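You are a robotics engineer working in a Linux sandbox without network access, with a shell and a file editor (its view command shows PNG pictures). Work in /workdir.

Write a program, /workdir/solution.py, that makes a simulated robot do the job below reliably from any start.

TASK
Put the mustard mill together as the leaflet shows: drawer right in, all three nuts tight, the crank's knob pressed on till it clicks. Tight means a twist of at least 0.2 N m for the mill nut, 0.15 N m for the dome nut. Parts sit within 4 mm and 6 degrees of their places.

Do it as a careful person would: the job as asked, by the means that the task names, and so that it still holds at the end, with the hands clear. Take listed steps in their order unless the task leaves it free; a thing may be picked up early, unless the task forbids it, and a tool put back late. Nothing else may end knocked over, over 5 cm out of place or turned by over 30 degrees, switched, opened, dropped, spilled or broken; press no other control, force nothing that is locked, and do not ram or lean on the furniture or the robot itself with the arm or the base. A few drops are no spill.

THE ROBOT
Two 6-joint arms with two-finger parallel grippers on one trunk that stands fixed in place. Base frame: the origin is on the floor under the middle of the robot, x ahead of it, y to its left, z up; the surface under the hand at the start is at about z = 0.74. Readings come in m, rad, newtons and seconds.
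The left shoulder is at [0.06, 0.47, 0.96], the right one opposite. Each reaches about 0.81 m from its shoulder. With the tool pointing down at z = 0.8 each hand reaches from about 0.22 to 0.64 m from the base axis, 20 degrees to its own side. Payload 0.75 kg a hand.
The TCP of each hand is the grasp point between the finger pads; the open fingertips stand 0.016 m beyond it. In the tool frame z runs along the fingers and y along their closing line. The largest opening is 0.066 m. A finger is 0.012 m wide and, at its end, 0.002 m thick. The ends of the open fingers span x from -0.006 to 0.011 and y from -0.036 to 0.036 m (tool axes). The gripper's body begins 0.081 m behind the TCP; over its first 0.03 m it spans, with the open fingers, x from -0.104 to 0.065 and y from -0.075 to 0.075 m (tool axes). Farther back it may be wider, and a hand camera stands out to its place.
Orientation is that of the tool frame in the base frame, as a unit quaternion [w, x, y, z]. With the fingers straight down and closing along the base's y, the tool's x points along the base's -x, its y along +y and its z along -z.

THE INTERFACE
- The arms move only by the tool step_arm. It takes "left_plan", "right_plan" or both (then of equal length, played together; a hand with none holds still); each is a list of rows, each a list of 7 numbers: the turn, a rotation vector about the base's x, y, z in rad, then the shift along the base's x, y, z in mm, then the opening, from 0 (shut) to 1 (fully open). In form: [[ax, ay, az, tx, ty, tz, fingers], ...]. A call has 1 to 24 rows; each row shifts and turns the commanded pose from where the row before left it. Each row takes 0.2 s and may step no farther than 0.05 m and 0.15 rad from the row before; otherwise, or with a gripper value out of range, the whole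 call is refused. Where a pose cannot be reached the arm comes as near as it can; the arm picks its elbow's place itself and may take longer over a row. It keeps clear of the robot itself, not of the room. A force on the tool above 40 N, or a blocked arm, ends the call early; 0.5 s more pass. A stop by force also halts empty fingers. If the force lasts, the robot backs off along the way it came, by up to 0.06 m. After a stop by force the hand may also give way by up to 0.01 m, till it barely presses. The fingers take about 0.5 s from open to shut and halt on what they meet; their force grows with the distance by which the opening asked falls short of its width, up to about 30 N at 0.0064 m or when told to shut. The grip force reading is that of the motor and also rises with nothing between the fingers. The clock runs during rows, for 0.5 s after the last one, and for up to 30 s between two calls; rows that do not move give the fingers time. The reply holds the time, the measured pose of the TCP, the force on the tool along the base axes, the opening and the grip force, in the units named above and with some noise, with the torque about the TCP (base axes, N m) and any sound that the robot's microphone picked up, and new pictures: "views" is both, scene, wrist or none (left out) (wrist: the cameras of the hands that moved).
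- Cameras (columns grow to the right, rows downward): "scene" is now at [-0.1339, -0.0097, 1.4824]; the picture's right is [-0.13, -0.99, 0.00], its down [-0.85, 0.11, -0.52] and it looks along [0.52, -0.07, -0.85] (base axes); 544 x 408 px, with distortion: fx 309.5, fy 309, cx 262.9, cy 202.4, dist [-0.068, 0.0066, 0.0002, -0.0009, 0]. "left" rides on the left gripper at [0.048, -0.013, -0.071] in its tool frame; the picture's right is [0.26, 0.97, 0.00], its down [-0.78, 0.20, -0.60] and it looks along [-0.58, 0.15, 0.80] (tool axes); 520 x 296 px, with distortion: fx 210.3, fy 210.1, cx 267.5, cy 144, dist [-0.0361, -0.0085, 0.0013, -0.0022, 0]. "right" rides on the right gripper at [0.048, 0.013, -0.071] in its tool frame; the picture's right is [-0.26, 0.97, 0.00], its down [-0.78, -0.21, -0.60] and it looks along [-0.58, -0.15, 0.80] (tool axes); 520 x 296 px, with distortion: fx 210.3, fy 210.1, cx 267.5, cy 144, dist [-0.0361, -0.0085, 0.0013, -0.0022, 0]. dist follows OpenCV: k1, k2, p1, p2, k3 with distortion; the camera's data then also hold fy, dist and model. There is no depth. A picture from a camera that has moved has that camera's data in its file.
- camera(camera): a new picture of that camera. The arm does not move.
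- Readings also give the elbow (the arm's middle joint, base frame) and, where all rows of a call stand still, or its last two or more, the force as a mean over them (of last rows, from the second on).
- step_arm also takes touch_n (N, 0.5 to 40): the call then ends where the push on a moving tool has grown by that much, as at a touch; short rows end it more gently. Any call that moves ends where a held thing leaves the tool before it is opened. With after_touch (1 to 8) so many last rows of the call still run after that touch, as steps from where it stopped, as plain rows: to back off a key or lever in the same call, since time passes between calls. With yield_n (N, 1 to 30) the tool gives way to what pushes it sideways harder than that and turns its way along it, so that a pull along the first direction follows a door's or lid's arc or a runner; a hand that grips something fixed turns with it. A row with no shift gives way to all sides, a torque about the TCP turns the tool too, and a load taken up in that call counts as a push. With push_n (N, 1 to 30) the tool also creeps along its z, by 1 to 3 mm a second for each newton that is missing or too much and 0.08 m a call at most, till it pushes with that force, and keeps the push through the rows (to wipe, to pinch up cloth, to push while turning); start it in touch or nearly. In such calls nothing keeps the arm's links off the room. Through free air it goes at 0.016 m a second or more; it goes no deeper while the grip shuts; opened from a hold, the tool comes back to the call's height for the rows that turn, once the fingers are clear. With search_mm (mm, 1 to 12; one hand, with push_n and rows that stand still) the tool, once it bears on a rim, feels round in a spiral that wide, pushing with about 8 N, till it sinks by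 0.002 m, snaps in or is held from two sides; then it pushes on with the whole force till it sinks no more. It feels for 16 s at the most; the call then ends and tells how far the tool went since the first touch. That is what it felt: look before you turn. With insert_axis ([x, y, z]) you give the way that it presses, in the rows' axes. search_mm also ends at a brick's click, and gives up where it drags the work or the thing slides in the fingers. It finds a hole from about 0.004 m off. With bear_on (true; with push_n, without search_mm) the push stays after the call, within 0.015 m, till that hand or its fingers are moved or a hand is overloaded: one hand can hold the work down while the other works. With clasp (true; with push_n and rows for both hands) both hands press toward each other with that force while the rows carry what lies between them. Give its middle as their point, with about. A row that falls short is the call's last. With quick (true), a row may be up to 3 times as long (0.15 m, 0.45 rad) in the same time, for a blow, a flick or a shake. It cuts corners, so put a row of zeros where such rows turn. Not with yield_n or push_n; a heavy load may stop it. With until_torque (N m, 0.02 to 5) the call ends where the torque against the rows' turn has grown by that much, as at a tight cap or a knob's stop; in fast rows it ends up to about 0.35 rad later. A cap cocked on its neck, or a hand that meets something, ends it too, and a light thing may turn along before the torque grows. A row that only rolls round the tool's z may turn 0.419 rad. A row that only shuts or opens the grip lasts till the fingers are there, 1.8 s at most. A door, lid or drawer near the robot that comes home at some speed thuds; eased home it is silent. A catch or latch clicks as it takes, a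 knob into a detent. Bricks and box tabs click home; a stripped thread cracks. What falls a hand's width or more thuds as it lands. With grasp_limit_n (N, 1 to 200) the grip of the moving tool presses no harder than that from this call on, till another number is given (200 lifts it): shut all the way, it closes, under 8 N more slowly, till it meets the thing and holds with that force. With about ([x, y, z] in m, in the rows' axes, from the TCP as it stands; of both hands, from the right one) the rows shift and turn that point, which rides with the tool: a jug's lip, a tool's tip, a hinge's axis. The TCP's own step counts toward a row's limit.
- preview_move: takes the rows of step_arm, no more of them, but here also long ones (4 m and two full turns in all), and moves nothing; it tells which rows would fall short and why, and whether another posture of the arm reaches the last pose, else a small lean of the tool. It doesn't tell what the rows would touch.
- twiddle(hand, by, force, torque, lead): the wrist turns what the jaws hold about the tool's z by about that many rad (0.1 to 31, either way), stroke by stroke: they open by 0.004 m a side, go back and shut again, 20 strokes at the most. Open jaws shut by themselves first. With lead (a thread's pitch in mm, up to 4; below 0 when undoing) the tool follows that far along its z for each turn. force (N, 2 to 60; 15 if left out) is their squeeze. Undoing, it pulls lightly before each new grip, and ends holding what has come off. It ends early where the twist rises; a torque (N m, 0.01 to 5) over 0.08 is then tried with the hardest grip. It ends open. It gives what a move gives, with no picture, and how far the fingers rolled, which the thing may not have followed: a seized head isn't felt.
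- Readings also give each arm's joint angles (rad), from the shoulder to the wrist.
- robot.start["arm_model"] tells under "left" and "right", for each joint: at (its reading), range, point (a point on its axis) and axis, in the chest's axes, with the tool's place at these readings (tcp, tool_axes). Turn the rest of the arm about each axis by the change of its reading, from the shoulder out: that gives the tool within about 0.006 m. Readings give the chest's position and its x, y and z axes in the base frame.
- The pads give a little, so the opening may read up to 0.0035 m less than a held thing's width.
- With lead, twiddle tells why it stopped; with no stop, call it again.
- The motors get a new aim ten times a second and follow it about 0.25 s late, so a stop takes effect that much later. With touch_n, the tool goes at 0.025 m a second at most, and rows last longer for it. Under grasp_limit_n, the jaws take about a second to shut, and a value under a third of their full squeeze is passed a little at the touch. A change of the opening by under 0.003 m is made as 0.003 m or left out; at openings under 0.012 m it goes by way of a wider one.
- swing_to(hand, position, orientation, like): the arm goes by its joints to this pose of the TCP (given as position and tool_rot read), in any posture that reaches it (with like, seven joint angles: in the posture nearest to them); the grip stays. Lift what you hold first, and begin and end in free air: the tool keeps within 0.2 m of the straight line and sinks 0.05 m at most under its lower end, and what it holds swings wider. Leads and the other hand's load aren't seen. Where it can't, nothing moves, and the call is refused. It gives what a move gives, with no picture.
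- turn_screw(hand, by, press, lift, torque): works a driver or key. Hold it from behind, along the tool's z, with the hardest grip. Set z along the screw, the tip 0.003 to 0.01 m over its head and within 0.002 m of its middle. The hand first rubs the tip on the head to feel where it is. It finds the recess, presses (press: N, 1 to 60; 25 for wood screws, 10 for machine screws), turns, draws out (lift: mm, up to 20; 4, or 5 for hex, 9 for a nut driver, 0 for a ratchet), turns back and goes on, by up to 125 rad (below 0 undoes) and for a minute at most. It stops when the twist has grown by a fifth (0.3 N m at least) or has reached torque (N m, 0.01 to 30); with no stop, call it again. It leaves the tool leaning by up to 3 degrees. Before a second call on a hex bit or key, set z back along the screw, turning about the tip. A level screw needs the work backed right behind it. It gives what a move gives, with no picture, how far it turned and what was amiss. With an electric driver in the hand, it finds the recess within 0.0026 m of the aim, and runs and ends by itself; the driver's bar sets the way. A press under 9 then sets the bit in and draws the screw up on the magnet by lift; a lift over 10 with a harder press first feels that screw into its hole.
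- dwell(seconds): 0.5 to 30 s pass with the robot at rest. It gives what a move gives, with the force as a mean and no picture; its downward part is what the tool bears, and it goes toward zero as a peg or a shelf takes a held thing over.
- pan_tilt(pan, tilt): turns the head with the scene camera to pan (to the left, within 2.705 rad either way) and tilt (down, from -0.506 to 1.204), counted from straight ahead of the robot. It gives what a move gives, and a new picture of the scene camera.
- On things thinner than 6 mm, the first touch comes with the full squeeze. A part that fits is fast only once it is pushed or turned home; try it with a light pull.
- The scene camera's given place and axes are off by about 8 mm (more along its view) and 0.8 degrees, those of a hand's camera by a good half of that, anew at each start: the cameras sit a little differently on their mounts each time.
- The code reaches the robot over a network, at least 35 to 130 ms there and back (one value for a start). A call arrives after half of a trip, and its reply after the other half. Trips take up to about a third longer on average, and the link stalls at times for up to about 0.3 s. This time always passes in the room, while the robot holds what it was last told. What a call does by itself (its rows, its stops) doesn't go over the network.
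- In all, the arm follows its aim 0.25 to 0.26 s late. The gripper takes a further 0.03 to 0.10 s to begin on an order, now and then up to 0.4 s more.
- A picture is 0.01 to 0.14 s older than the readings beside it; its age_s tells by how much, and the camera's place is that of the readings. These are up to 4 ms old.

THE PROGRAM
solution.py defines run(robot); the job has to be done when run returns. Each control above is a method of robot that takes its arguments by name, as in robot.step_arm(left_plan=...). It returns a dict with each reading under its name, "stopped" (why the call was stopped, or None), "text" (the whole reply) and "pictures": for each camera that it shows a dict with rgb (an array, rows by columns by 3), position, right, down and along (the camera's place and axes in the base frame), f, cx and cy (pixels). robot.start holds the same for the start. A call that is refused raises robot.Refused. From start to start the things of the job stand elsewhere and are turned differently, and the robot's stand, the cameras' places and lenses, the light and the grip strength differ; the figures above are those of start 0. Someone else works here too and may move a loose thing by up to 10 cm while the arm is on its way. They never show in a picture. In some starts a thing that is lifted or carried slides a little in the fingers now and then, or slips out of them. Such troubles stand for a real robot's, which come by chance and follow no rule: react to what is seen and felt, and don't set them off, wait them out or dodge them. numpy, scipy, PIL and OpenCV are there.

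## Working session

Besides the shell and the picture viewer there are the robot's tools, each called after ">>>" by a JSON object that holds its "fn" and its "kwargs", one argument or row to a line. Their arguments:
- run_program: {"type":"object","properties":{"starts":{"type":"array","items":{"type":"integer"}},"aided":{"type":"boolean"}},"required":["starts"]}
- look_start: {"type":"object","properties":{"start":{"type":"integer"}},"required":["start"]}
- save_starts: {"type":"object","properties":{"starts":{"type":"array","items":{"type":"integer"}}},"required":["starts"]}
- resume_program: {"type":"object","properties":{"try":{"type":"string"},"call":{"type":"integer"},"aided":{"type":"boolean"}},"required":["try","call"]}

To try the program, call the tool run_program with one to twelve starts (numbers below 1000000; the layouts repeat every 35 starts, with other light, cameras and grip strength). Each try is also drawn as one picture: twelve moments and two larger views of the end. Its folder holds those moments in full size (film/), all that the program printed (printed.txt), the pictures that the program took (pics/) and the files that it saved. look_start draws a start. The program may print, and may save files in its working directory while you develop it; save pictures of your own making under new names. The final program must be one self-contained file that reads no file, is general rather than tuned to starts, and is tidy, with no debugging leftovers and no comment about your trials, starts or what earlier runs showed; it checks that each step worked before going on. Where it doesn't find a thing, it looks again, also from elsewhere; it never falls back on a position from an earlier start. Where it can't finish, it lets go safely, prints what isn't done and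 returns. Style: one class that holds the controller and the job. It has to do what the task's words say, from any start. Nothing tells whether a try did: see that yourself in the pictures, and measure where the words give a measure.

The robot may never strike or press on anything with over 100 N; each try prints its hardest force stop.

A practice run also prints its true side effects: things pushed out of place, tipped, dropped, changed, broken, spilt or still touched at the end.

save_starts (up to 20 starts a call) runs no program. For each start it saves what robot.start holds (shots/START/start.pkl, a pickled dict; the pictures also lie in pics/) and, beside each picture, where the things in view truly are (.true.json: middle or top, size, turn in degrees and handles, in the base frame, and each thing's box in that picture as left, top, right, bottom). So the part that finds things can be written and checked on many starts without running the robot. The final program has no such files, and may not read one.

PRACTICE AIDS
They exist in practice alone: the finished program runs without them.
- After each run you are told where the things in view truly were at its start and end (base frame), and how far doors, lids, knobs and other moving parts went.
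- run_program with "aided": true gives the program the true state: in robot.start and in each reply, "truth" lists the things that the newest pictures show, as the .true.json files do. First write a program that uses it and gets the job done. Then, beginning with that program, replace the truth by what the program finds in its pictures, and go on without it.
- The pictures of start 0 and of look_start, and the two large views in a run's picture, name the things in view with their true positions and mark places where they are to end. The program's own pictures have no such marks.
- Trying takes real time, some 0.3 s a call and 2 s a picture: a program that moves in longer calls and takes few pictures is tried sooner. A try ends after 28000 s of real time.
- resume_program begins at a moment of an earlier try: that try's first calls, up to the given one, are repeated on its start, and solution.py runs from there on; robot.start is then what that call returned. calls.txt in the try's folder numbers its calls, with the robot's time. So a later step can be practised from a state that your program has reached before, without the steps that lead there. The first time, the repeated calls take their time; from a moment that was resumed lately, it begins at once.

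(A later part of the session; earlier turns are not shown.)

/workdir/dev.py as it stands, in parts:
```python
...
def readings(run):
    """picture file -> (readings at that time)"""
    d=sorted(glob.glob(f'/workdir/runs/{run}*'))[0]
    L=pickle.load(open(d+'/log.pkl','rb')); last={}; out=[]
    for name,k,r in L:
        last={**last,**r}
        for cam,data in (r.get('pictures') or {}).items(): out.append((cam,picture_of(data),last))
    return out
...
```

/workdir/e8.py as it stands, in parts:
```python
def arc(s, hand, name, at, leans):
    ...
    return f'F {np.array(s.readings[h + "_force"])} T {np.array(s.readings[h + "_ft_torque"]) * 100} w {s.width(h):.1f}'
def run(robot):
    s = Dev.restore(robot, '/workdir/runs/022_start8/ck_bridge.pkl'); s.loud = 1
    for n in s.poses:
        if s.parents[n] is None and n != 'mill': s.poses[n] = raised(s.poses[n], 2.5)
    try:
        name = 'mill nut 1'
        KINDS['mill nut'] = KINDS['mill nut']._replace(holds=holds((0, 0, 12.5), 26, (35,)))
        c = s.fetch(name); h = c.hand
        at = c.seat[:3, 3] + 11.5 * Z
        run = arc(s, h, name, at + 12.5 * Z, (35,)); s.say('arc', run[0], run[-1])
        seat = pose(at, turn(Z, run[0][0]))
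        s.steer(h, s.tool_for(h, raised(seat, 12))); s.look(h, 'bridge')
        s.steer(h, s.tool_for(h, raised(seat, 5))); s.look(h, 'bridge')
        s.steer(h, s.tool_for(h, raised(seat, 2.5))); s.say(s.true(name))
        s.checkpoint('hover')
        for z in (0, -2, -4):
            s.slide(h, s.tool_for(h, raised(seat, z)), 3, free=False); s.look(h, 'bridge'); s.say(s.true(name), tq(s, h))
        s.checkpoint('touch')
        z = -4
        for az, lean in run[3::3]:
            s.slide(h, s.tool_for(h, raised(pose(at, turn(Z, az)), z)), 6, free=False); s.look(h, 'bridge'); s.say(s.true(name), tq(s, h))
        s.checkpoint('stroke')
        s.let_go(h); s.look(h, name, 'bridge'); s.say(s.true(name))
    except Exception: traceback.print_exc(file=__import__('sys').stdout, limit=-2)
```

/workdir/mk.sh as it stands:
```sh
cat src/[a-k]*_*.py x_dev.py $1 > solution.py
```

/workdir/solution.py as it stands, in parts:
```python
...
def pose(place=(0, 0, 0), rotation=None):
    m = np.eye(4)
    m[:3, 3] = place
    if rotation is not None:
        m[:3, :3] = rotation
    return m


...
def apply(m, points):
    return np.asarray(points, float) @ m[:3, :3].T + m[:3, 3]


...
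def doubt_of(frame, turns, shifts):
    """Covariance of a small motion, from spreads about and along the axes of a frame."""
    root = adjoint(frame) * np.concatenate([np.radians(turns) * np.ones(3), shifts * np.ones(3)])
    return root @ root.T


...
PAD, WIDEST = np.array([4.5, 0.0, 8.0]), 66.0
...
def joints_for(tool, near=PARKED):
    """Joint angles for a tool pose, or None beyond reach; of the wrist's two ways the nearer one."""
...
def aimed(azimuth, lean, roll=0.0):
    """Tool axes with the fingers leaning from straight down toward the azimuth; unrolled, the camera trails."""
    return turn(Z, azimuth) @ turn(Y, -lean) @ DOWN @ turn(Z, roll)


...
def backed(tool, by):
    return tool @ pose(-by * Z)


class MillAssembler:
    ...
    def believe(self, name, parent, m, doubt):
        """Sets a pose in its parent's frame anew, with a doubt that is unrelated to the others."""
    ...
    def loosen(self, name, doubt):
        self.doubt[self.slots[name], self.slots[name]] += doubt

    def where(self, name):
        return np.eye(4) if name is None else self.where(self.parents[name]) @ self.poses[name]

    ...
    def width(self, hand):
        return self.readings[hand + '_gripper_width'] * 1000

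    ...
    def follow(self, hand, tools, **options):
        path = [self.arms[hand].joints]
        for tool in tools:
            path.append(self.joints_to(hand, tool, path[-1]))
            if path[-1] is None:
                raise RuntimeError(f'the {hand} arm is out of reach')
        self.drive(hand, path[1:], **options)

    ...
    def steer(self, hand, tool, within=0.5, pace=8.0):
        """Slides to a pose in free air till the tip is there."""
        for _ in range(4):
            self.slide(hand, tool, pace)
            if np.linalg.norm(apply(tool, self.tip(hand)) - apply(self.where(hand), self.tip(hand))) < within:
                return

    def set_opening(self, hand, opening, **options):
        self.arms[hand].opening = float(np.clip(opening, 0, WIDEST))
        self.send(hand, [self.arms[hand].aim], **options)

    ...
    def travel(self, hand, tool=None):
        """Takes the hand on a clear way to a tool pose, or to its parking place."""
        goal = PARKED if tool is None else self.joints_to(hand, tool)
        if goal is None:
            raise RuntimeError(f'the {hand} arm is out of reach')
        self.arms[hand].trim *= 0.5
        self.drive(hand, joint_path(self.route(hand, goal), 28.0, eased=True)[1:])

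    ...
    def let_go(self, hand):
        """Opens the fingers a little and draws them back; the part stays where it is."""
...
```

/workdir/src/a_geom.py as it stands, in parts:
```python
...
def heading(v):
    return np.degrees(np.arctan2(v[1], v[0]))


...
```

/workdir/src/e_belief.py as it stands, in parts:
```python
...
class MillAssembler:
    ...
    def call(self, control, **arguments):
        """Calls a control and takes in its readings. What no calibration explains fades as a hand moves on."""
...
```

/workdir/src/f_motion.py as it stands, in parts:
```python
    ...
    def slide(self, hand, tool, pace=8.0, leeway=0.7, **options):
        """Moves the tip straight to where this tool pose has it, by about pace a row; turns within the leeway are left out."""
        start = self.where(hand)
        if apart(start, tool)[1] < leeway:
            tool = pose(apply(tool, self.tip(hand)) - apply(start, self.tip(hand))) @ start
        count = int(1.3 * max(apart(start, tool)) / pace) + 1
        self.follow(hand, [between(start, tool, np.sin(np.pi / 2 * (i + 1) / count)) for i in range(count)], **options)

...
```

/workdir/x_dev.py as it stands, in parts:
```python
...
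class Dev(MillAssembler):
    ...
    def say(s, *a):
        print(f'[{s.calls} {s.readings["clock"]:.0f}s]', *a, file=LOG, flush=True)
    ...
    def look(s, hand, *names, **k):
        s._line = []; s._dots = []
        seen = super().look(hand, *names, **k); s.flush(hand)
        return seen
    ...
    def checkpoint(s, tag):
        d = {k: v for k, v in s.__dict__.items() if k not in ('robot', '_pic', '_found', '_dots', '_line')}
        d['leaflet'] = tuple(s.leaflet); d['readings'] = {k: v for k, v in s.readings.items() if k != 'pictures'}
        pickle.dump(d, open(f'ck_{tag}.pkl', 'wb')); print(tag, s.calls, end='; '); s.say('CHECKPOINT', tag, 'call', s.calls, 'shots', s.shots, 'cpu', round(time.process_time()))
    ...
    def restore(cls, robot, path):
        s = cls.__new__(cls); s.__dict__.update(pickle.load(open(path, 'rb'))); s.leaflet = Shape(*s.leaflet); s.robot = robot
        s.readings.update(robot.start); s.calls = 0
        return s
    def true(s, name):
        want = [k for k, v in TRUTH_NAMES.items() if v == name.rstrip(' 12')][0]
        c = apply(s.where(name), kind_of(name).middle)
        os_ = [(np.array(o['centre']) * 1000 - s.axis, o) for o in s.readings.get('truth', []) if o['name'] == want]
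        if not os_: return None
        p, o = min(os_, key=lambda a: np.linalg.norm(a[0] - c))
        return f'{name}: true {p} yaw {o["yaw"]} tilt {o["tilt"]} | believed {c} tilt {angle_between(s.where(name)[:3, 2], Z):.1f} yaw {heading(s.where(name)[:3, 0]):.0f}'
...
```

```bash
cd /workdir; sed 's/  */ /g; s/\[ /[/g' runs/024_start8/log.txt | cut -c1-210 | tail -62
```

```text
[0 353s] PLAN mill nut 1 right [0. -54.3 134.7] cost 4.8 pick az 114 lean 35 place az 90 lean 35 0.2s
[4 366s] look r right 0.70/146 0.2mm 0.2d; mill 0.80/160 1.2mm 0.3d; mill nut 1 0.84/65 2.9mm 0.5d
[7 368s] look r right 0.79/146 0.2mm 0.2d; mill 0.82/146 0.7mm 0.1d; mill nut 1 0.75/73 0.6mm 0.6d
[14 375s] at [-75.9 -122.5 27.7] miss [-1.2 -2.1 -2.1] tilt 0.3 yaw 113.8 F [12.7 6.5 -5.2]
[15 375s] look r mill nut 1 0.82/88 0.7mm 1.0d; mill 0.74/129 0.7mm 0.3d
[15 375s] width 24.8 in hand [-0.1 -0.9 -0. -0.3 -0.2 0.2]
[17 380s] look r mill nut 1 0.76/87 0.5mm 0.7d; mill 0.78/95 0.5mm 0.1d
[17 380s] in hand [-0.1 -0.3 -0. 0. -0.3 -0. ]
[17 380s] arc (95, 35) (-15, 35)
[18 381s] at [-3.4 -55. 154.1] miss [-3.4 -0.7 -4.1] tilt 1.0 yaw 95.4 F [-18.3 -9.9 -1.7]
[19 382s] at [2.2 -52.4 164.7] miss [2.2 1.9 6.5] tilt 1.1 yaw 95.4 F [-4.2 -1.9 -4.4]
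[20 382s] at [0.1 -54.4 160.4] miss [0.1 -0.1 2.2] tilt 0.3 yaw 94.8 F [-3.2 -1.9 -4.2]
[21 383s] at [1. -54.6 155.2] miss [1. -0.3 -3. ] tilt 0.3 yaw 94.4 F [23.7 14.1 0.3]
[22 383s] look r mill nut 1 0.74/87 0.1mm 0.4d; mill 0.80/120 0.7mm 0.1d; bridge 0.79/113 0.9mm 0.3d
[23 384s] at [1.1 -55. 151.3] miss [1.1 -0.7 0.1] tilt 0.4 yaw 94.5 F [24.2 12.1 0.4]
[24 385s] at [-0.5 -53.4 151.4] miss [-0.5 0.9 0.2] tilt 0.3 yaw 94.5 F [18.8 10.9 -1.7]
[25 386s] at [-2. -54.2 154.3] miss [-2. 0.1 3.1] tilt 0.2 yaw 95.0 F [-3.9 -1.8 -3.6]
[26 387s] at [1.4 -53.8 150.8] miss [1.4 0.5 -0.4] tilt 0.6 yaw 94.9 F [-13.6 -5.9 -0.6]
[27 387s] look r mill nut 1 0.78/86 0.2mm 0.2d; mill 0.83/103 0.5mm 0.2d; bridge 0.77/114 0.6mm 0.1d
[28 388s] at [-0.2 -55. 146.2] miss [-0.2 -0.7 -2.5] tilt 0.3 yaw 94.5 F [22.3 13.7 -1.1]
[29 389s] at [0.1 -54.5 149.5] miss [0.1 -0.2 0.8] tilt 0.3 yaw 94.4 F [-15.4 -9.7 -1.2]
[30 389s] at [-0.4 -53.8 149.1] miss [-0.4 0.5 0.4] tilt 0.1 yaw 95.1 F [-16.9 -8.5 -1.7]
[31 390s] at [-0.1 -53.9 148.1] miss [-0.1 0.4 -0.6] tilt 0.1 yaw 95.1 F [-19.6 -10.5 -1.5]
[31 390s] mill nut 1: true [0. -55. 155.] yaw -55.0 tilt 0 | believed [-0.1 -53.9 155. ] tilt 0.1 yaw 95
[31 390s] CHECKPOINT hover call 31 shots 72 cpu 2
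[32 391s] at [-0.4 -53.4 148. ] miss [-0.4 0.9 1.8] tilt 0.1 yaw 95.3 F [18.9 11.4 -0.5]
[33 391s] look r mill nut 1 0.77/86 0.1mm 0.1d; mill 0.81/112 0.5mm 0.1d; bridge 0.75/111 0.4mm 0.2d
[33 391s] mill nut 1: true [0. -54. 155.] yaw -55.0 tilt 0 | believed [-0.3 -53.2 155.3] tilt 0.2 yaw 95 F [18.9 11.4 -0.5] T [-17. 9. -4.] w 24.8
[34 392s] at [0.3 -54. 147. ] miss [0.3 0.3 2.8] tilt 0.2 yaw 95.4 F [20.1 11.7 0.7]
[35 392s] look r mill nut 1 0.75/86 0.3mm 0.1d; mill 0.82/106 0.3mm 0.1d; bridge 0.74/109 0.2mm 0.2d
[35 392s] mill nut 1: true [0. -55. 153.] yaw -55.0 tilt 0 | believed [0.3 -54.1 154. ] tilt 0.2 yaw 95 F [20.1 11.7 0.7] T [-14. 6. -3.] w 24.8
[36 394s] at [-0.1 -53.6 144.4] miss [-0.1 0.7 2.2] tilt 0.4 yaw 95.6 F [20. 11.8 -0.3]
[37 394s] look r mill nut 1 0.78/86 0.4mm 0.5d; mill 0.84/104 0.1mm 0.1d; bridge 0.75/109 0.3mm 0.1d
[37 394s] mill nut 1: true [0. -54. 150.] yaw -57.0 tilt 1 | believed [-0.2 -53.6 151.4] tilt 0.8 yaw 96 F [20. 11.8 -0.3] T [-17. 11. -2.] w 24.8
[37 394s] CHECKPOINT touch call 37 shots 75 cpu 3
[38 395s] at [-0. -53.7 143.9] miss [-0. 0.6 1.7] tilt 0.4 yaw 80.1 F [20.2 10.5 -1.9]
[39 395s] look r mill nut 1 0.78/85 0.3mm 0.3d; mill 0.83/76 0.8mm 0.1d; bridge 0.61/101 0.6mm 0.3d
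[39 395s] mill nut 1: true [0. -54. 149.] yaw -72.0 tilt 0 | believed [-0. -53.2 150.4] tilt 0.5 yaw 80 F [20.2 10.5 -1.9] T [14. 22. 15.] w 24.8
[40 397s] at [-0.2 -53.3 143.4] miss [-0.2 1. 1.2] tilt 0.6 yaw 64.9 F [18.7 11. -2.4]
[41 397s] look r mill nut 1 0.77/85 0.1mm 0.5d; mill 0.85/76 0.2mm 0.1d; bridge 0.76/114 0.7mm 0.4d
[41 397s] mill nut 1: true [0. -54. 149.] yaw -88.0 tilt 0 | believed [0.2 -53.4 150.5] tilt 0.1 yaw 65 F [18.7 11. -2.4] T [13. 33. 10.] w 24.8
[42 398s] at [0.2 -53.8 143.7] miss [0.2 0.5 1.5] tilt 0.6 yaw 50.1 F [18.1 10.9 -2.6]
[43 398s] look r mill nut 1 0.74/86 0.2mm 0.6d; mill 0.80/57 0.7mm 0.1d; bridge 0.82/156 0.7mm 0.4d
[43 398s] mill nut 1: true [0. -54. 149.] yaw -103.0 tilt 0 | believed [0.3 -53.5 150.5] tilt 0.2 yaw 50 F [18.1 10.9 -2.6] T [6. 24. 9.] w 24.8
[44 400s] at [0.2 -53.6 143.6] miss [0.2 0.7 1.4] tilt 0.6 yaw 35.2 F [6.4 4.3 4.1]
[45 400s] look r mill nut 1 0.72/87 0.2mm 0.6d; mill 0.78/44 1.2mm 0.1d; bridge 0.77/206 0.6mm 0.4d
[45 400s] mill nut 1: true [0. -54. 149.] yaw -117.0 tilt 0 | believed [0.7 -53.2 150.3] tilt 0.3 yaw 35 F [6.4 4.3 4.1] T [15. 23. 7.] w 24.8
[46 402s] at [0.6 -53.9 143.5] miss [0.6 0.4 1.3] tilt 0.5 yaw 20.0 F [-9.3 -10.2 -0.2]
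[47 402s] look r mill nut 1 0.74/87 0.2mm 0.4d; mill 0.79/69 0.8mm 0.1d; bridge 0.78/270 0.5mm 0.3d
[47 402s] mill nut 1: true [0. -54. 149.] yaw -133.0 tilt 0 | believed [0.7 -53.4 150.3] tilt 0.4 yaw 20 F [-9.3 -10.2 -0.2] T [31. -1. 9.] w 24.8
[48 403s] at [0.6 -53.3 143.5] miss [0.6 1. 1.3] tilt 0.4 yaw 5.0 F [-8.8 -11.1 -0.4]
[49 403s] look r mill nut 1 0.75/87 0.2mm 0.4d; mill 0.83/50 0.8mm 0.1d; bridge 0.80/268 0.6mm 0.3d
[49 403s] mill nut 1: true [0. -54. 149.] yaw -148.0 tilt 0 | believed [0.8 -53.7 150.4] tilt 0.2 yaw 5 F [-8.8 -11.1 -0.4] T [32. -4. 15.] w 24.8
[50 405s] at [0.5 -53.9 143.4] miss [0.5 0.4 1.2] tilt 0.4 yaw -9.6 F [-11.3 -14.5 -0.6]
[51 405s] look r mill nut 1 0.72/87 0.2mm 0.5d; mill 0.83/23 0.8mm 0.2d; bridge 0.74/179 0.6mm 0.2d
[51 405s] mill nut 1: true [0. -54. 149.] yaw -162.0 tilt 0 | believed [1. -54.2 150. ] tilt 0.6 yaw -10 F [-11.3 -14.5 -0.6] T [10. -4. 12.] w 24.8
[51 405s] CHECKPOINT stroke call 51 shots 82 cpu 4
[54 409s] look r right 0.88/143 0.1mm 0.1d; mill 0.94/25 0.3mm 0.3d; mill nut 1 0.78/83 0.8mm 1.8d; bridge 0.72/131 0.5mm 0.1d
[54 409s] mill nut 1: true [0. -54. 149.] yaw -162.0 tilt 0 | believed [0.7 -54. 149.6] tilt 2.2 yaw -10
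```

```bash
cd /workdir && python - <<'E'
s=open('e8.py').read()
open('x_exp.py','w').write(s[:s.index('def run(robot)')]+'''
def twist(s, h, name):
    F = np.array(s.readings[h + '_force']); T = np.array(s.readings[h + '_ft_torque']); tool = s.where(h)
    r = (tool[:3, 3] - apply(s.where(name), (0, 0, 10))) / 1000
    a = s.arms[h]; lag = (joints_for(a.aim, a.joints) - a.joints) * 1000
    return f'Tz {(T + np.cross(r, F))[2]:.2f} Ttool {T @ tool[:3, 2]:.2f} lag {lag[3:]} F {F} w {s.width(h):.1f}'
def strokes(s, h, name, leans, count, grip=12.5, marks=('bridge',)):
    run = arc(s, h, name, apply(s.where(name), (0, 0, grip)), leans); s.say('arc', run[0], run[-1])
    lean = run[0][1]; a0, a1 = run[0][0], max(run[-1][0], run[0][0] - 150)
    tool = lambda az, dz=0: pose(apply(s.where(name), (0, 0, grip + dz)), aimed(az, lean)) @ pose(-PAD)
    s.arms[h].opening = 36
    s.travel(h, backed(tool(a0), 30)); s.look(h, name, *marks)
    for k in range(count):
        s.steer(h, tool(a0), 1.0); s.look(h, name, *marks)
        s.set_opening(h, 0)
        s.follow(h, [tool(az, -0.5) for az in np.linspace(a0, a1, int((a0 - a1) / 6) + 1)], free=False)
        s.say(k, twist(s, h, name))
        s.set_opening(h, 36)
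        s.loosen(name, doubt_of(np.eye(4), 0, (0.1, 0.1, 0.6)))
        s.look(h, name, *marks); s.say(s.true(name))
        s.follow(h, [tool(az) for az in np.linspace(a1, a0, int((a0 - a1) / 6) + 1)])
''')
E
cat > e9.py <<'E'
def run(robot):
    s = Dev.restore(robot, '/workdir/runs/024_start8/ck_stroke.pkl'); s.loud = 0
    try:
        name = 'mill nut 1'; h = 'right'
        s.let_go(h); s.look(h, name, 'bridge')
        s.believe(name, None, pose(s.where(name)[:3, 3]), doubt_of(np.eye(4), 0.1, 0.5))
        strokes(s, h, name, (35, 45), 18); s.checkpoint('x')
    except Exception: traceback.print_exc(file=__import__('sys').stdout, limit=-2)
E
echo 'cat src/[a-k]*_*.py x_dev.py x_exp.py $1 > solution.py' > mk.sh; sh mk.sh e9.py; head -3 runs/024_start8/calls.txt; tail -2 runs/024_start8/calls.txt
```

```text
1 0.8 s swing_to
2 1.6 s swing_to
3 5.5 s step_arm
301 408.9 s step_arm
302 408.9 s camera
```

>>> {"fn": "resume_program", "kwargs": {
  "try": "024_start8",
  "call": 299,
  "aided": true
}}

```text
start 8: the program ran to its end; ended at 671 s after 157 calls; force stops 0; side effects: mill nut0 is still touched; picture: runs/025_start8/film.png
truly, at the start (base frame, m): mill drawer middle [0.414, 0.133, 0.766], turned -90.0 degrees; grinding ring middle [0.374, -0.082, 0.761], turned 99.0 degrees; grinding cone middle [0.441, -0.307, 0.809], turned -81.0 degrees; brass hopper middle [0.594, 0.197, 0.773], turned 169.0 degrees; black pillar middle [0.597, -0.29, 0.777], turned -102.0 degrees; black pillar middle [0.617, -0.135, 0.777], turned -1.0 degrees; mill bridge middle [0.51, 0.273, 0.76], turned -90.0 degrees; red crank middle [0.411, 0.315, 0.766], turned -33.0 degrees; mill nut middle [0.486, -0.137, 0.755], turned -36.0 degrees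; mill nut middle [0.498, -0.297, 0.755], turned 147.0 degrees; dome nut middle [0.378, -0.266, 0.757], turned 154.0 degrees; crank knob middle [0.47, -0.364, 0.761], turned 60.0 degrees; mill work board middle [0.49, -0.017, 0.752], turned -90.0 degrees; mill body middle [0.532, -0.017, 0.821], turned -90.0 degrees
truly, at the end (base frame, m): mill drawer middle [0.536, -0.017, 0.778], turned -90.0 degrees; grinding ring middle [0.561, -0.017, 0.82], turned 45.0 degrees; grinding cone middle [0.561, -0.017, 0.86], turned 2.0 degrees; brass hopper middle [0.562, -0.017, 0.84], turned 106.0 degrees; black pillar middle [0.56, -0.071, 0.844], turned -90.0 degrees; black pillar middle [0.561, 0.037, 0.844], turned 72.0 degrees; mill bridge middle [0.561, -0.017, 0.878], turned -90.0 degrees; red crank middle [0.411, 0.315, 0.766], turned -33.0 degrees; mill nut middle [0.56, -0.071, 0.89], turned -76.0 degrees; mill nut middle [0.498, -0.297, 0.755], turned 147.0 degrees; dome nut middle [0.378, -0.266, 0.757], turned 154.0 degrees; crank knob middle [0.471, -0.363, 0.761], turned 60.0 degrees; mill body middle [0.532, -0.017, 0.821], turned -90.0 degrees; mill work board middle [0.49, -0.017, 0.752], turned -90.0 degrees; mustard mill leaflet middle [0.773, 0.056, 0.873], turned -86.0 degrees
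Traceback (most recent call last):
  File "solution.py", line 940, in drive
    self.send(hand, aims[1:])
    ~~~~~~~~~^^^^^^^^^^^^^^^^
  File "solution.py", line 922, in send
    raise RuntimeError(f"the {hand} arm {reply['stopped'] or 'fell short'}")
RuntimeError: the right arm stopped in row 16 (right hand): the held thing left the tool; the commanded pose is now the measured one
```

```bash
cd /workdir && sed 's/  */ /g; s/\[ /[/g; s/mill nut 1: //' runs/025_start8/log.txt | cut -c1-210 | tail -62
```

```text
[3 409s] arc (100, 45) (-20, 45)
[10 425s] 0 Tz 0.23 Ttool -0.11 lag [-3.5 18.5 -0.8] F [-11.8 -15.6 -0.4] w 24.5
[12 426s] true [0. -54. 149.] yaw 88.0 tilt 0 | believed [0.7 -53.9 149.9] tilt 0.0 yaw -0
[20 440s] 1 Tz 0.18 Ttool -0.02 lag [-5.9 2.1 5.4] F [-11.2 -15.6 0.5] w 24.3
[22 442s] true [0. -54. 148.] yaw -34.0 tilt 0 | believed [0.5 -54. 149.7] tilt 0.0 yaw -0
[27 453s] 2 Tz 0.18 Ttool -0.09 lag [-6.8 5.5 7.2] F [-13.5 -16.9 -0.3] w 24.3
[29 455s] true [0. -54. 148.] yaw -155.0 tilt 0 | believed [0.4 -54. 149.3] tilt 0.0 yaw -0
[37 469s] 3 Tz 0.20 Ttool -0.05 lag [-4.4 5. 10.7] F [-13.1 -15.6 2.1] w 24.3
[39 470s] true [0. -54. 147.] yaw 86.0 tilt 0 | believed [0.4 -54. 148.9] tilt 0.0 yaw -0
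[45 483s] 4 Tz 0.18 Ttool -0.03 lag [-4.3 13.8 4.6] F [-12.9 -16.6 -0.3] w 24.3
[47 485s] true [0. -54. 147.] yaw -34.0 tilt 0 | believed [0.3 -53.9 148.6] tilt 0.0 yaw -0
[54 498s] 5 Tz 0.19 Ttool -0.17 lag [-4.3 6.8 2.8] F [-12.2 -17.2 0.7] w 24.3
[56 500s] true [0. -54. 147.] yaw -155.0 tilt 0 | believed [0.3 -54. 148.1] tilt 0.0 yaw -0
[63 513s] 6 Tz 0.19 Ttool -0.01 lag [-6. 3.8 7. ] F [-13.9 -16.5 0.9] w 24.3
[65 515s] true [0. -54. 146.] yaw 86.0 tilt 0 | believed [0.3 -53.9 147.9] tilt 0.0 yaw -0
[73 529s] 7 Tz 0.21 Ttool -0.15 lag [-9.1 9.6 8.6] F [-11. -14.8 -1.7] w 24.3
[75 531s] true [0. -54. 146.] yaw -35.0 tilt 0 | believed [0.3 -53.9 147.3] tilt 0.0 yaw -0
[80 542s] 8 Tz 0.16 Ttool 0.01 lag [-2.1 3.6 1. ] F [-11.8 -15.2 0.3] w 24.3
[82 544s] true [0. -54. 145.] yaw -155.0 tilt 0 | believed [0.3 -53.8 147.1] tilt 0.0 yaw -0
[90 558s] 9 Tz 0.24 Ttool -0.21 lag [-3.7 7.6 8.6] F [-13.3 -17.9 2.9] w 24.3
[92 560s] true [0. -54. 145.] yaw 86.0 tilt 0 | believed [0.2 -53.8 146.6] tilt 0.0 yaw -0
[98 572s] 10 Tz 0.22 Ttool -0.11 lag [-4.5 14.9 4.7] F [-6.9 -14.2 -0.1] w 24.1
[100 573s] true [0. -54. 145.] yaw -34.0 tilt 0 | believed [0.2 -53.9 146.2] tilt 0.1 yaw -0
[107 587s] 11 Tz 0.20 Ttool -0.20 lag [-9.2 -0.9 14.6] F [-10. -15.8 0.8] w 24.3
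[109 588s] true [0. -54. 144.] yaw -154.0 tilt 0 | believed [0.2 -53.8 145.8] tilt 0.1 yaw -0
[114 600s] 12 Tz 0.19 Ttool -0.01 lag [-9.5 1.8 10.9] F [-12.3 -15.8 0.4] w 24.3
[116 602s] true [0. -54. 144.] yaw 86.0 tilt 0 | believed [0.2 -53.8 145.2] tilt 0.1 yaw -0
[121 614s] 13 Tz 0.19 Ttool -0.09 lag [-6.8 8.7 8.9] F [-10.5 -14.5 1.2] w 24.3
[123 615s] true [0. -54. 143.] yaw -34.0 tilt 0 | believed [0.2 -53.8 144.8] tilt 0.1 yaw -0
[131 630s] 14 Tz 0.18 Ttool -0.01 lag [-12.7 7.7 16.2] F [-11.7 -15.6 -0.6] w 24.1
[133 631s] true [0. -54. 143.] yaw -154.0 tilt 0 | believed [0.1 -53.8 144.5] tilt 0.1 yaw -0
[138 642s] 15 Tz 0.11 Ttool 0.09 lag [-11. -0.4 12.4] F [-12.5 -16.6 0.4] w 24.3
[140 643s] true [0. -54. 142.] yaw 86.0 tilt 0 | believed [0.1 -53.9 144.2] tilt 0.1 yaw -0
[147 656s] 16 Tz 0.18 Ttool -0.08 lag [-8.2 12.3 9.8] F [-11.3 -14.6 1.6] w 24.3
[149 658s] true [0. -54. 142.] yaw -33.0 tilt 0 | believed [0.2 -53.9 143.7] tilt 0.1 yaw -0
[157 671s] REPLY {'stopped': 'stopped in row 16 (right hand): the held thing left the tool; the commanded pose is now the measured one', 'stopped in row 16 (right hand)': 'the held thing left the tool; the comm
```

```bash
cd /workdir && cat >> x_exp.py <<'E'
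def finish(s, h, name, leans, grip=12.5, marks=('bridge',), step=8, count=1):
    run = arc(s, h, name, apply(s.where(name), (0, 0, grip)), leans)
    lean = run[0][1]; a0, a1 = run[0][0], max(run[-1][0], run[0][0] - 150)
    tool = lambda az, dz=0: pose(apply(s.where(name), (0, 0, grip + dz)), aimed(az, lean)) @ pose(-PAD)
    s.steer(h, tool(a0), 1.0); s.look(h, name, *marks)
    s.set_opening(h, 0); s.say('shut', twist(s, h, name)); over = 0
    for az in np.arange(a0 - step, a1, -step):
        s.follow(h, [tool(az + step / 2, -0.5), tool(az, -0.5)], free=False)
        s.call('camera', camera=h)
        s.say(az, twist(s, h, name), s.true(name).split('|')[0])
E
cat > e9.py <<'E'
def run(robot):
    s = Dev.restore(robot, '/workdir/runs/024_start8/ck_stroke.pkl'); s.loud = 0
    try:
        name = 'mill nut 1'; h = 'right'
        s.let_go(h); s.look(h, name, 'bridge')
        s.believe(name, None, pose(s.where(name)[:3, 3]), doubt_of(np.eye(4), 0.1, 0.5))
        strokes(s, h, name, (35, 45), 17); s.checkpoint('x')
        finish(s, h, name, (35, 45))
    except Exception: traceback.print_exc(file=__import__('sys').stdout, limit=-2)
E
sh mk.sh e9.py
```

```text
(no output)
```

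>>> {"fn": "resume_program", "kwargs": {
  "try": "024_start8",
  "call": 299,
  "aided": true
}}

```text
start 8: the program ran to its end; ended at 692 s after 195 calls; force stops 0; side effects: mill nut0 is still touched; picture: runs/026_start8/film.png
truly, at the start (base frame, m): mill drawer middle [0.414, 0.133, 0.766], turned -90.0 degrees; grinding ring middle [0.374, -0.082, 0.761], turned 99.0 degrees; grinding cone middle [0.441, -0.307, 0.809], turned -81.0 degrees; brass hopper middle [0.594, 0.197, 0.773], turned 169.0 degrees; black pillar middle [0.597, -0.29, 0.777], turned -102.0 degrees; black pillar middle [0.617, -0.135, 0.777], turned -1.0 degrees; mill bridge middle [0.51, 0.273, 0.76], turned -90.0 degrees; red crank middle [0.411, 0.315, 0.766], turned -33.0 degrees; mill nut middle [0.486, -0.137, 0.755], turned -36.0 degrees; mill nut middle [0.498, -0.297, 0.755], turned 147.0 degrees; dome nut middle [0.378, -0.266, 0.757], turned 154.0 degrees; crank knob middle [0.47, -0.364, 0.761], turned 60.0 degrees; mill work board middle [0.49, -0.017, 0.752], turned -90.0 degrees; mill body middle [0.532, -0.017, 0.821], turned -90.0 degrees
truly, at the end (base frame, m): mill drawer middle [0.536, -0.017, 0.778], turned -90.0 degrees; grinding ring middle [0.561, -0.017, 0.82], turned 45.0 degrees; grinding cone middle [0.561, -0.017, 0.86], turned 2.0 degrees; brass hopper middle [0.562, -0.017, 0.84], turned 106.0 degrees; black pillar middle [0.56, -0.071, 0.844], turned -90.0 degrees; black pillar middle [0.561, 0.036, 0.844], turned 72.0 degrees; mill bridge middle [0.561, -0.017, 0.878], turned -90.0 degrees; red crank middle [0.411, 0.315, 0.766], turned -33.0 degrees; mill nut middle [0.56, -0.071, 0.89], turned -75.0 degrees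; mill nut middle [0.498, -0.297, 0.755], turned 147.0 degrees; dome nut middle [0.378, -0.266, 0.757], turned 154.0 degrees; crank knob middle [0.471, -0.363, 0.761], turned 60.0 degrees; mill body middle [0.532, -0.017, 0.821], turned -90.0 degrees; mill work board middle [0.49, -0.017, 0.752], turned -90.0 degrees; mustard mill leaflet middle [0.773, 0.056, 0.873], turned -86.0 degrees
x 161;
```

```bash
cd /workdir && sed 's/  */ /g; s/\[ /[/g; s/mill nut 1: //' runs/026_start8/log.txt | cut -c1-210 | tail -20
```

```text
[148 652s] 15 Tz 0.21 Ttool -0.04 lag [-3.3 2.5 3.5] F [-12.2 -16. 1. ] w 24.3
[150 653s] true [0. -54. 142.] yaw 86.0 tilt 0 | believed [0.3 -54.1 143.8] tilt 0.1 yaw -0
[158 667s] 16 Tz 0.17 Ttool -0.04 lag [-12.5 -0.6 9.3] F [-12.9 -17.4 -4.4] w 24.3
[160 668s] true [0. -54. 142.] yaw -34.0 tilt 0 | believed [0.3 -54.2 143.3] tilt 0.1 yaw -0
[161 672s] CHECKPOINT x call 161 shots 118 cpu 7
[167 678s] shut Tz 0.01 Ttool -0.11 lag [8.1 -17.9 -5.7] F [-19.7 -9.2 0.3] w 24.3
[169 679s] 92 Tz 0.19 Ttool -0.02 lag [7.5 -10.6 -1.6] F [20.5 10.8 -1.8] w 24.3 true [0. -54. 142.] yaw -43.0 tilt 0 
[171 680s] 84 Tz 0.20 Ttool -0.05 lag [4.7 -1.9 2.2] F [18.7 9.2 -2.7] w 24.3 true [0. -54. 142.] yaw -52.0 tilt 0 
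[173 681s] 76 Tz 0.26 Ttool -0.10 lag [1.8 -1.4 2.4] F [17.8 9.3 -3.7] w 24.3 true [0. -54. 142.] yaw -59.0 tilt 0 
[175 682s] 68 Tz 0.34 Ttool -0.16 lag [-14.4 -1.7 19.7] F [18.3 9.8 -4.8] w 24.3 true [0. -54. 142.] yaw -66.0 tilt 0 
[177 683s] 60 Tz 0.42 Ttool -0.17 lag [-7.2 -12.6 16.4] F [16.3 8.6 -5.1] w 24.5 true [0. -54. 142.] yaw -72.0 tilt 0 
[179 684s] 52 Tz 0.36 Ttool -0.12 lag [-1.6 -4.8 8.4] F [13. 7.9 -3.4] w 24.8 true [0. -54. 142.] yaw -74.0 tilt 0 
[181 685s] 44 Tz 0.25 Ttool -0.12 lag [-11.7 -3. 15.7] F [10.8 5.4 -3.6] w 24.8 true [0. -54. 142.] yaw -74.0 tilt 0 
[183 686s] 36 Tz 0.03 Ttool -0.00 lag [-15.9 -8.2 12.9] F [-8.3 -8.5 2.4] w 24.5 true [0. -54. 142.] yaw -74.0 tilt 0 
[185 687s] 28 Tz 0.42 Ttool -0.12 lag [-4. 0.9 5.9] F [-8.6 -9.9 1.4] w 24.5 true [0. -54. 142.] yaw -74.0 tilt 0 
[187 688s] 20 Tz 0.36 Ttool -0.11 lag [-13.8 1.1 22.1] F [-8.2 -10.7 1.6] w 24.8 true [0. -54. 142.] yaw -75.0 tilt 0 
[189 689s] 12 Tz 0.27 Ttool -0.12 lag [-4.5 3.3 8.8] F [-7.8 -10.1 0.8] w 24.8 true [0. -54. 142.] yaw -75.0 tilt 0 
[191 690s] 4 Tz 0.15 Ttool -0.13 lag [-3.8 5.9 5.4] F [-7.5 -10. 1.7] w 24.7 true [0. -54. 142.] yaw -75.0 tilt 0 
[193 691s] -4 Tz 0.41 Ttool -0.23 lag [-12.7 2.6 21.2] F [-9.8 -11.6 0.9] w 24.5 true [0. -54. 142.] yaw -75.0 tilt 0 
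[195 692s] -12 Tz 0.45 Ttool -0.30 lag [-5.2 7.8 11.1] F [-11.1 -14. 0. ] w 24.8 true [0. -54. 142.] yaw -75.0 tilt 0 
```

```bash
cd /workdir && cat > e10.py <<'E'
def run(robot):
    s = Dev.restore(robot, '/workdir/runs/026_start8/ck_x.pkl'); s.loud = 0
    try:
        name = 'mill nut 1'; h = 'right'; a0, a1, lean = 100, -20, 45; a = s.arms[h]
        tool = lambda az, dz=0: pose(apply(s.where(name), (0, 0, 12.5 + dz)), aimed(az, lean)) @ pose(-PAD)
        out = []
        for az in np.arange(a0 - 8, 40, -8):
            s.follow(h, [tool(az + 4), tool(az)], free=False); out.append(twist(s, h, name)[3:8])
        s.say('baseline', out)
        s.follow(h, [tool(az) for az in np.linspace(44, a0, 10)])
        send = s.send
        for limit in (0.05, 0.1, 0.15, 0.2, 0.25, 0.3, 0.35, 0.45):
            s.steer(h, tool(a0), 1.0); s.look(h, name, 'bridge'); s.steer(h, tool(a0), 1.0)
            s.set_opening(h, 0); g = s.readings[h + '_gripper_force']
            s.send = lambda hand, aims: send(hand, aims, until_torque=limit)
            before = a.aim.copy()
            try: s.follow(h, [tool(az, -0.3) for az in np.linspace(a0, a0 - 60, 24)], free=False); s.say('no stop')
            except RuntimeError as e: s.say(s.readings['text'][:260].replace('\n', ' | '))
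            s.send = send
            s.say(limit, 'grip', g, twist(s, h, name), 'az', round(heading(s.where(h)[:3, 2])), 'tool', apply(s.where(h), PAD))
            s.set_opening(h, 36); s.say('   opened', apply(s.where(h), PAD))
            s.look(h, name, 'bridge'); s.say(s.true(name))
            s.slide(h, tool(a0), 6)
    except Exception: traceback.print_exc(file=__import__('sys').stdout, limit=-2)
E
sh mk.sh e10.py
```

```text
(no output)
```

>>> {"fn": "resume_program", "kwargs": {
  "try": "026_start8",
  "call": 460,
  "aided": true
}}

```text
start 8: the program ran to its end; ended at 825 s after 117 calls; force stops 0; side effects: none; picture: runs/027_start8/film.png
truly, at the start (base frame, m): mill drawer middle [0.414, 0.133, 0.766], turned -90.0 degrees; grinding ring middle [0.374, -0.082, 0.761], turned 99.0 degrees; grinding cone middle [0.441, -0.307, 0.809], turned -81.0 degrees; brass hopper middle [0.594, 0.197, 0.773], turned 169.0 degrees; black pillar middle [0.597, -0.29, 0.777], turned -102.0 degrees; black pillar middle [0.617, -0.135, 0.777], turned -1.0 degrees; mill bridge middle [0.51, 0.273, 0.76], turned -90.0 degrees; red crank middle [0.411, 0.315, 0.766], turned -33.0 degrees; mill nut middle [0.486, -0.137, 0.755], turned -36.0 degrees; mill nut middle [0.498, -0.297, 0.755], turned 147.0 degrees; dome nut middle [0.378, -0.266, 0.757], turned 154.0 degrees; crank knob middle [0.47, -0.364, 0.761], turned 60.0 degrees; mill work board middle [0.49, -0.017, 0.752], turned -90.0 degrees; mill body middle [0.532, -0.017, 0.821], turned -90.0 degrees
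truly, at the end (base frame, m): mill drawer middle [0.537, -0.026, 0.778], turned -95.0 degrees; grinding ring middle [0.562, -0.028, 0.82], turned 40.0 degrees; grinding cone middle [0.562, -0.028, 0.86], turned -3.0 degrees; brass hopper middle [0.563, -0.028, 0.84], turned 101.0 degrees; black pillar middle [0.556, -0.082, 0.844], turned -95.0 degrees; black pillar middle [0.566, 0.025, 0.844], turned 67.0 degrees; mill bridge middle [0.562, -0.028, 0.878], turned -95.0 degrees; red crank middle [0.411, 0.315, 0.766], turned -32.0 degrees; mill nut middle [0.556, -0.082, 0.89], turned -81.0 degrees; mill nut middle [0.498, -0.297, 0.755], turned 147.0 degrees; dome nut middle [0.378, -0.266, 0.757], turned 154.0 degrees; crank knob middle [0.471, -0.363, 0.761], turned 60.0 degrees; mill body middle [0.533, -0.026, 0.821], turned -95.0 degrees; mill work board middle [0.49, -0.017, 0.752], turned -90.0 degrees; mustard mill leaflet middle [0.773, 0.056, 0.873], turned -86.0 degrees
```

```bash
cd /workdir && sed 's/  */ /g; s/\[ /[/g; s/mill nut 1: //' runs/027_start8/log.txt | grep -v REPLY | cut -c1-230 | tail -40
```

```text
[7 680s] baseline ['0.15 ', '0.11 ', '0.09 ', '0.14 ', '0.10 ', '0.08 ', '0.09 ']
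[16 693s] no stop
[16 693s] 0.05 grip 31.0 Tz -0.01 Ttool 0.04 lag [-12.5 -4.7 14.4] F [11.7 7.9 -2.7] w 24.5 az 40 tool [1.3 -52.4 149.7]
[17 694s] opened [1.8 -53. 149.6]
[18 694s] true [0. -54. 142.] yaw -72.0 tilt 0 | believed [0.3 -54.1 143.4] tilt 0.1 yaw -0
[30 711s] no stop
[30 711s] 0.1 grip 31.0 Tz 0.41 Ttool -0.15 lag [-17.9 12.8 24.1] F [23.5 16. -9.8] w 21.6 az 40 tool [3.1 -55.6 149.7]
[31 712s] opened [-0.5 -54.6 154.7]
[32 712s] true [-5. -63. 142.] yaw -80.0 tilt 0 | believed [0.3 -54. 143.4] tilt 0.1 yaw -0
[44 730s] clock: 729.7 | left_position: [0.2949, 0.4697, 1.1021] | left_tool_rot: [0.121, -0.003, 0.993, -0.001] | left_force: [0.4, 0.2, 0.3] | left_ft_torque: [-0.02, 0.0, -0.03] | left_gripper_width: 0.0355 | left_gripper_force
[44 730s] 0.15 grip 31.1 Tz -0.01 Ttool 0.03 lag [-0. 0. 0.] F [0.1 0.4 -0.6] w 0.0 az 58 tool [2.4 -54.9 158.3]
[45 731s] opened [1.5 -54.1 158.8]
[46 731s] true [-4. -65. 142.] yaw -81.0 tilt 0 | believed [0.3 -54. 143.4] tilt 0.1 yaw -0
[58 747s] no stop
[58 747s] 0.2 grip 22.6 Tz 0.02 Ttool -0.03 lag [16. -10.1 -8. ] F [12.6 8.5 -2.4] w 0.0 az 39 tool [1. -53.3 158.4]
[59 748s] opened [0.8 -53.7 158.4]
[60 748s] true [-4. -65. 142.] yaw -81.0 tilt 0 | believed [0.3 -54. 143.4] tilt 0.1 yaw -0
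[72 765s] no stop
[72 765s] 0.25 grip 21.4 Tz 0.14 Ttool -0.03 lag [-8. -4.9 15.6] F [12.5 6.8 -2.2] w 0.0 az 39 tool [5.6 -58.3 159.2]
[73 766s] opened [4.6 -58.7 157.4]
[74 766s] true [-4. -65. 142.] yaw -81.0 tilt 0 | believed [0.3 -54. 143.4] tilt 0.1 yaw -0
[86 783s] no stop
[86 783s] 0.3 grip 24.8 Tz 0.21 Ttool -0.05 lag [16.8 -3.9 -12.5] F [12. 7. -1.1] w 0.0 az 38 tool [8.1 -61.8 158.2]
[87 784s] opened [4.1 -58.4 157.3]
[88 784s] true [-4. -65. 142.] yaw -81.0 tilt 0 | believed [0.3 -54. 143.4] tilt 0.1 yaw -0
[100 802s] no stop
[100 802s] 0.35 grip 23.7 Tz 0.04 Ttool -0.01 lag [14.4 -7. -5.7] F [12.5 7.2 -3.4] w 0.0 az 39 tool [1.9 -55. 163.8]
[101 803s] opened [1.9 -54.3 164.6]
[102 803s] true [-4. -65. 142.] yaw -81.0 tilt 0 | believed [0.3 -54. 143.4] tilt 0.1 yaw -0
[114 821s] no stop
[114 821s] 0.45 grip 25.1 Tz -0.00 Ttool 0.01 lag [-3.5 -4. 16.5] F [12.7 8.3 -3.3] w 0.0 az 40 tool [1.3 -52.3 166.5]
[115 822s] opened [1.2 -52.7 166.6]
[116 822s] true [-4. -65. 142.] yaw -81.0 tilt 0 | believed [0.3 -54. 143.4] tilt 0.1 yaw -0
```

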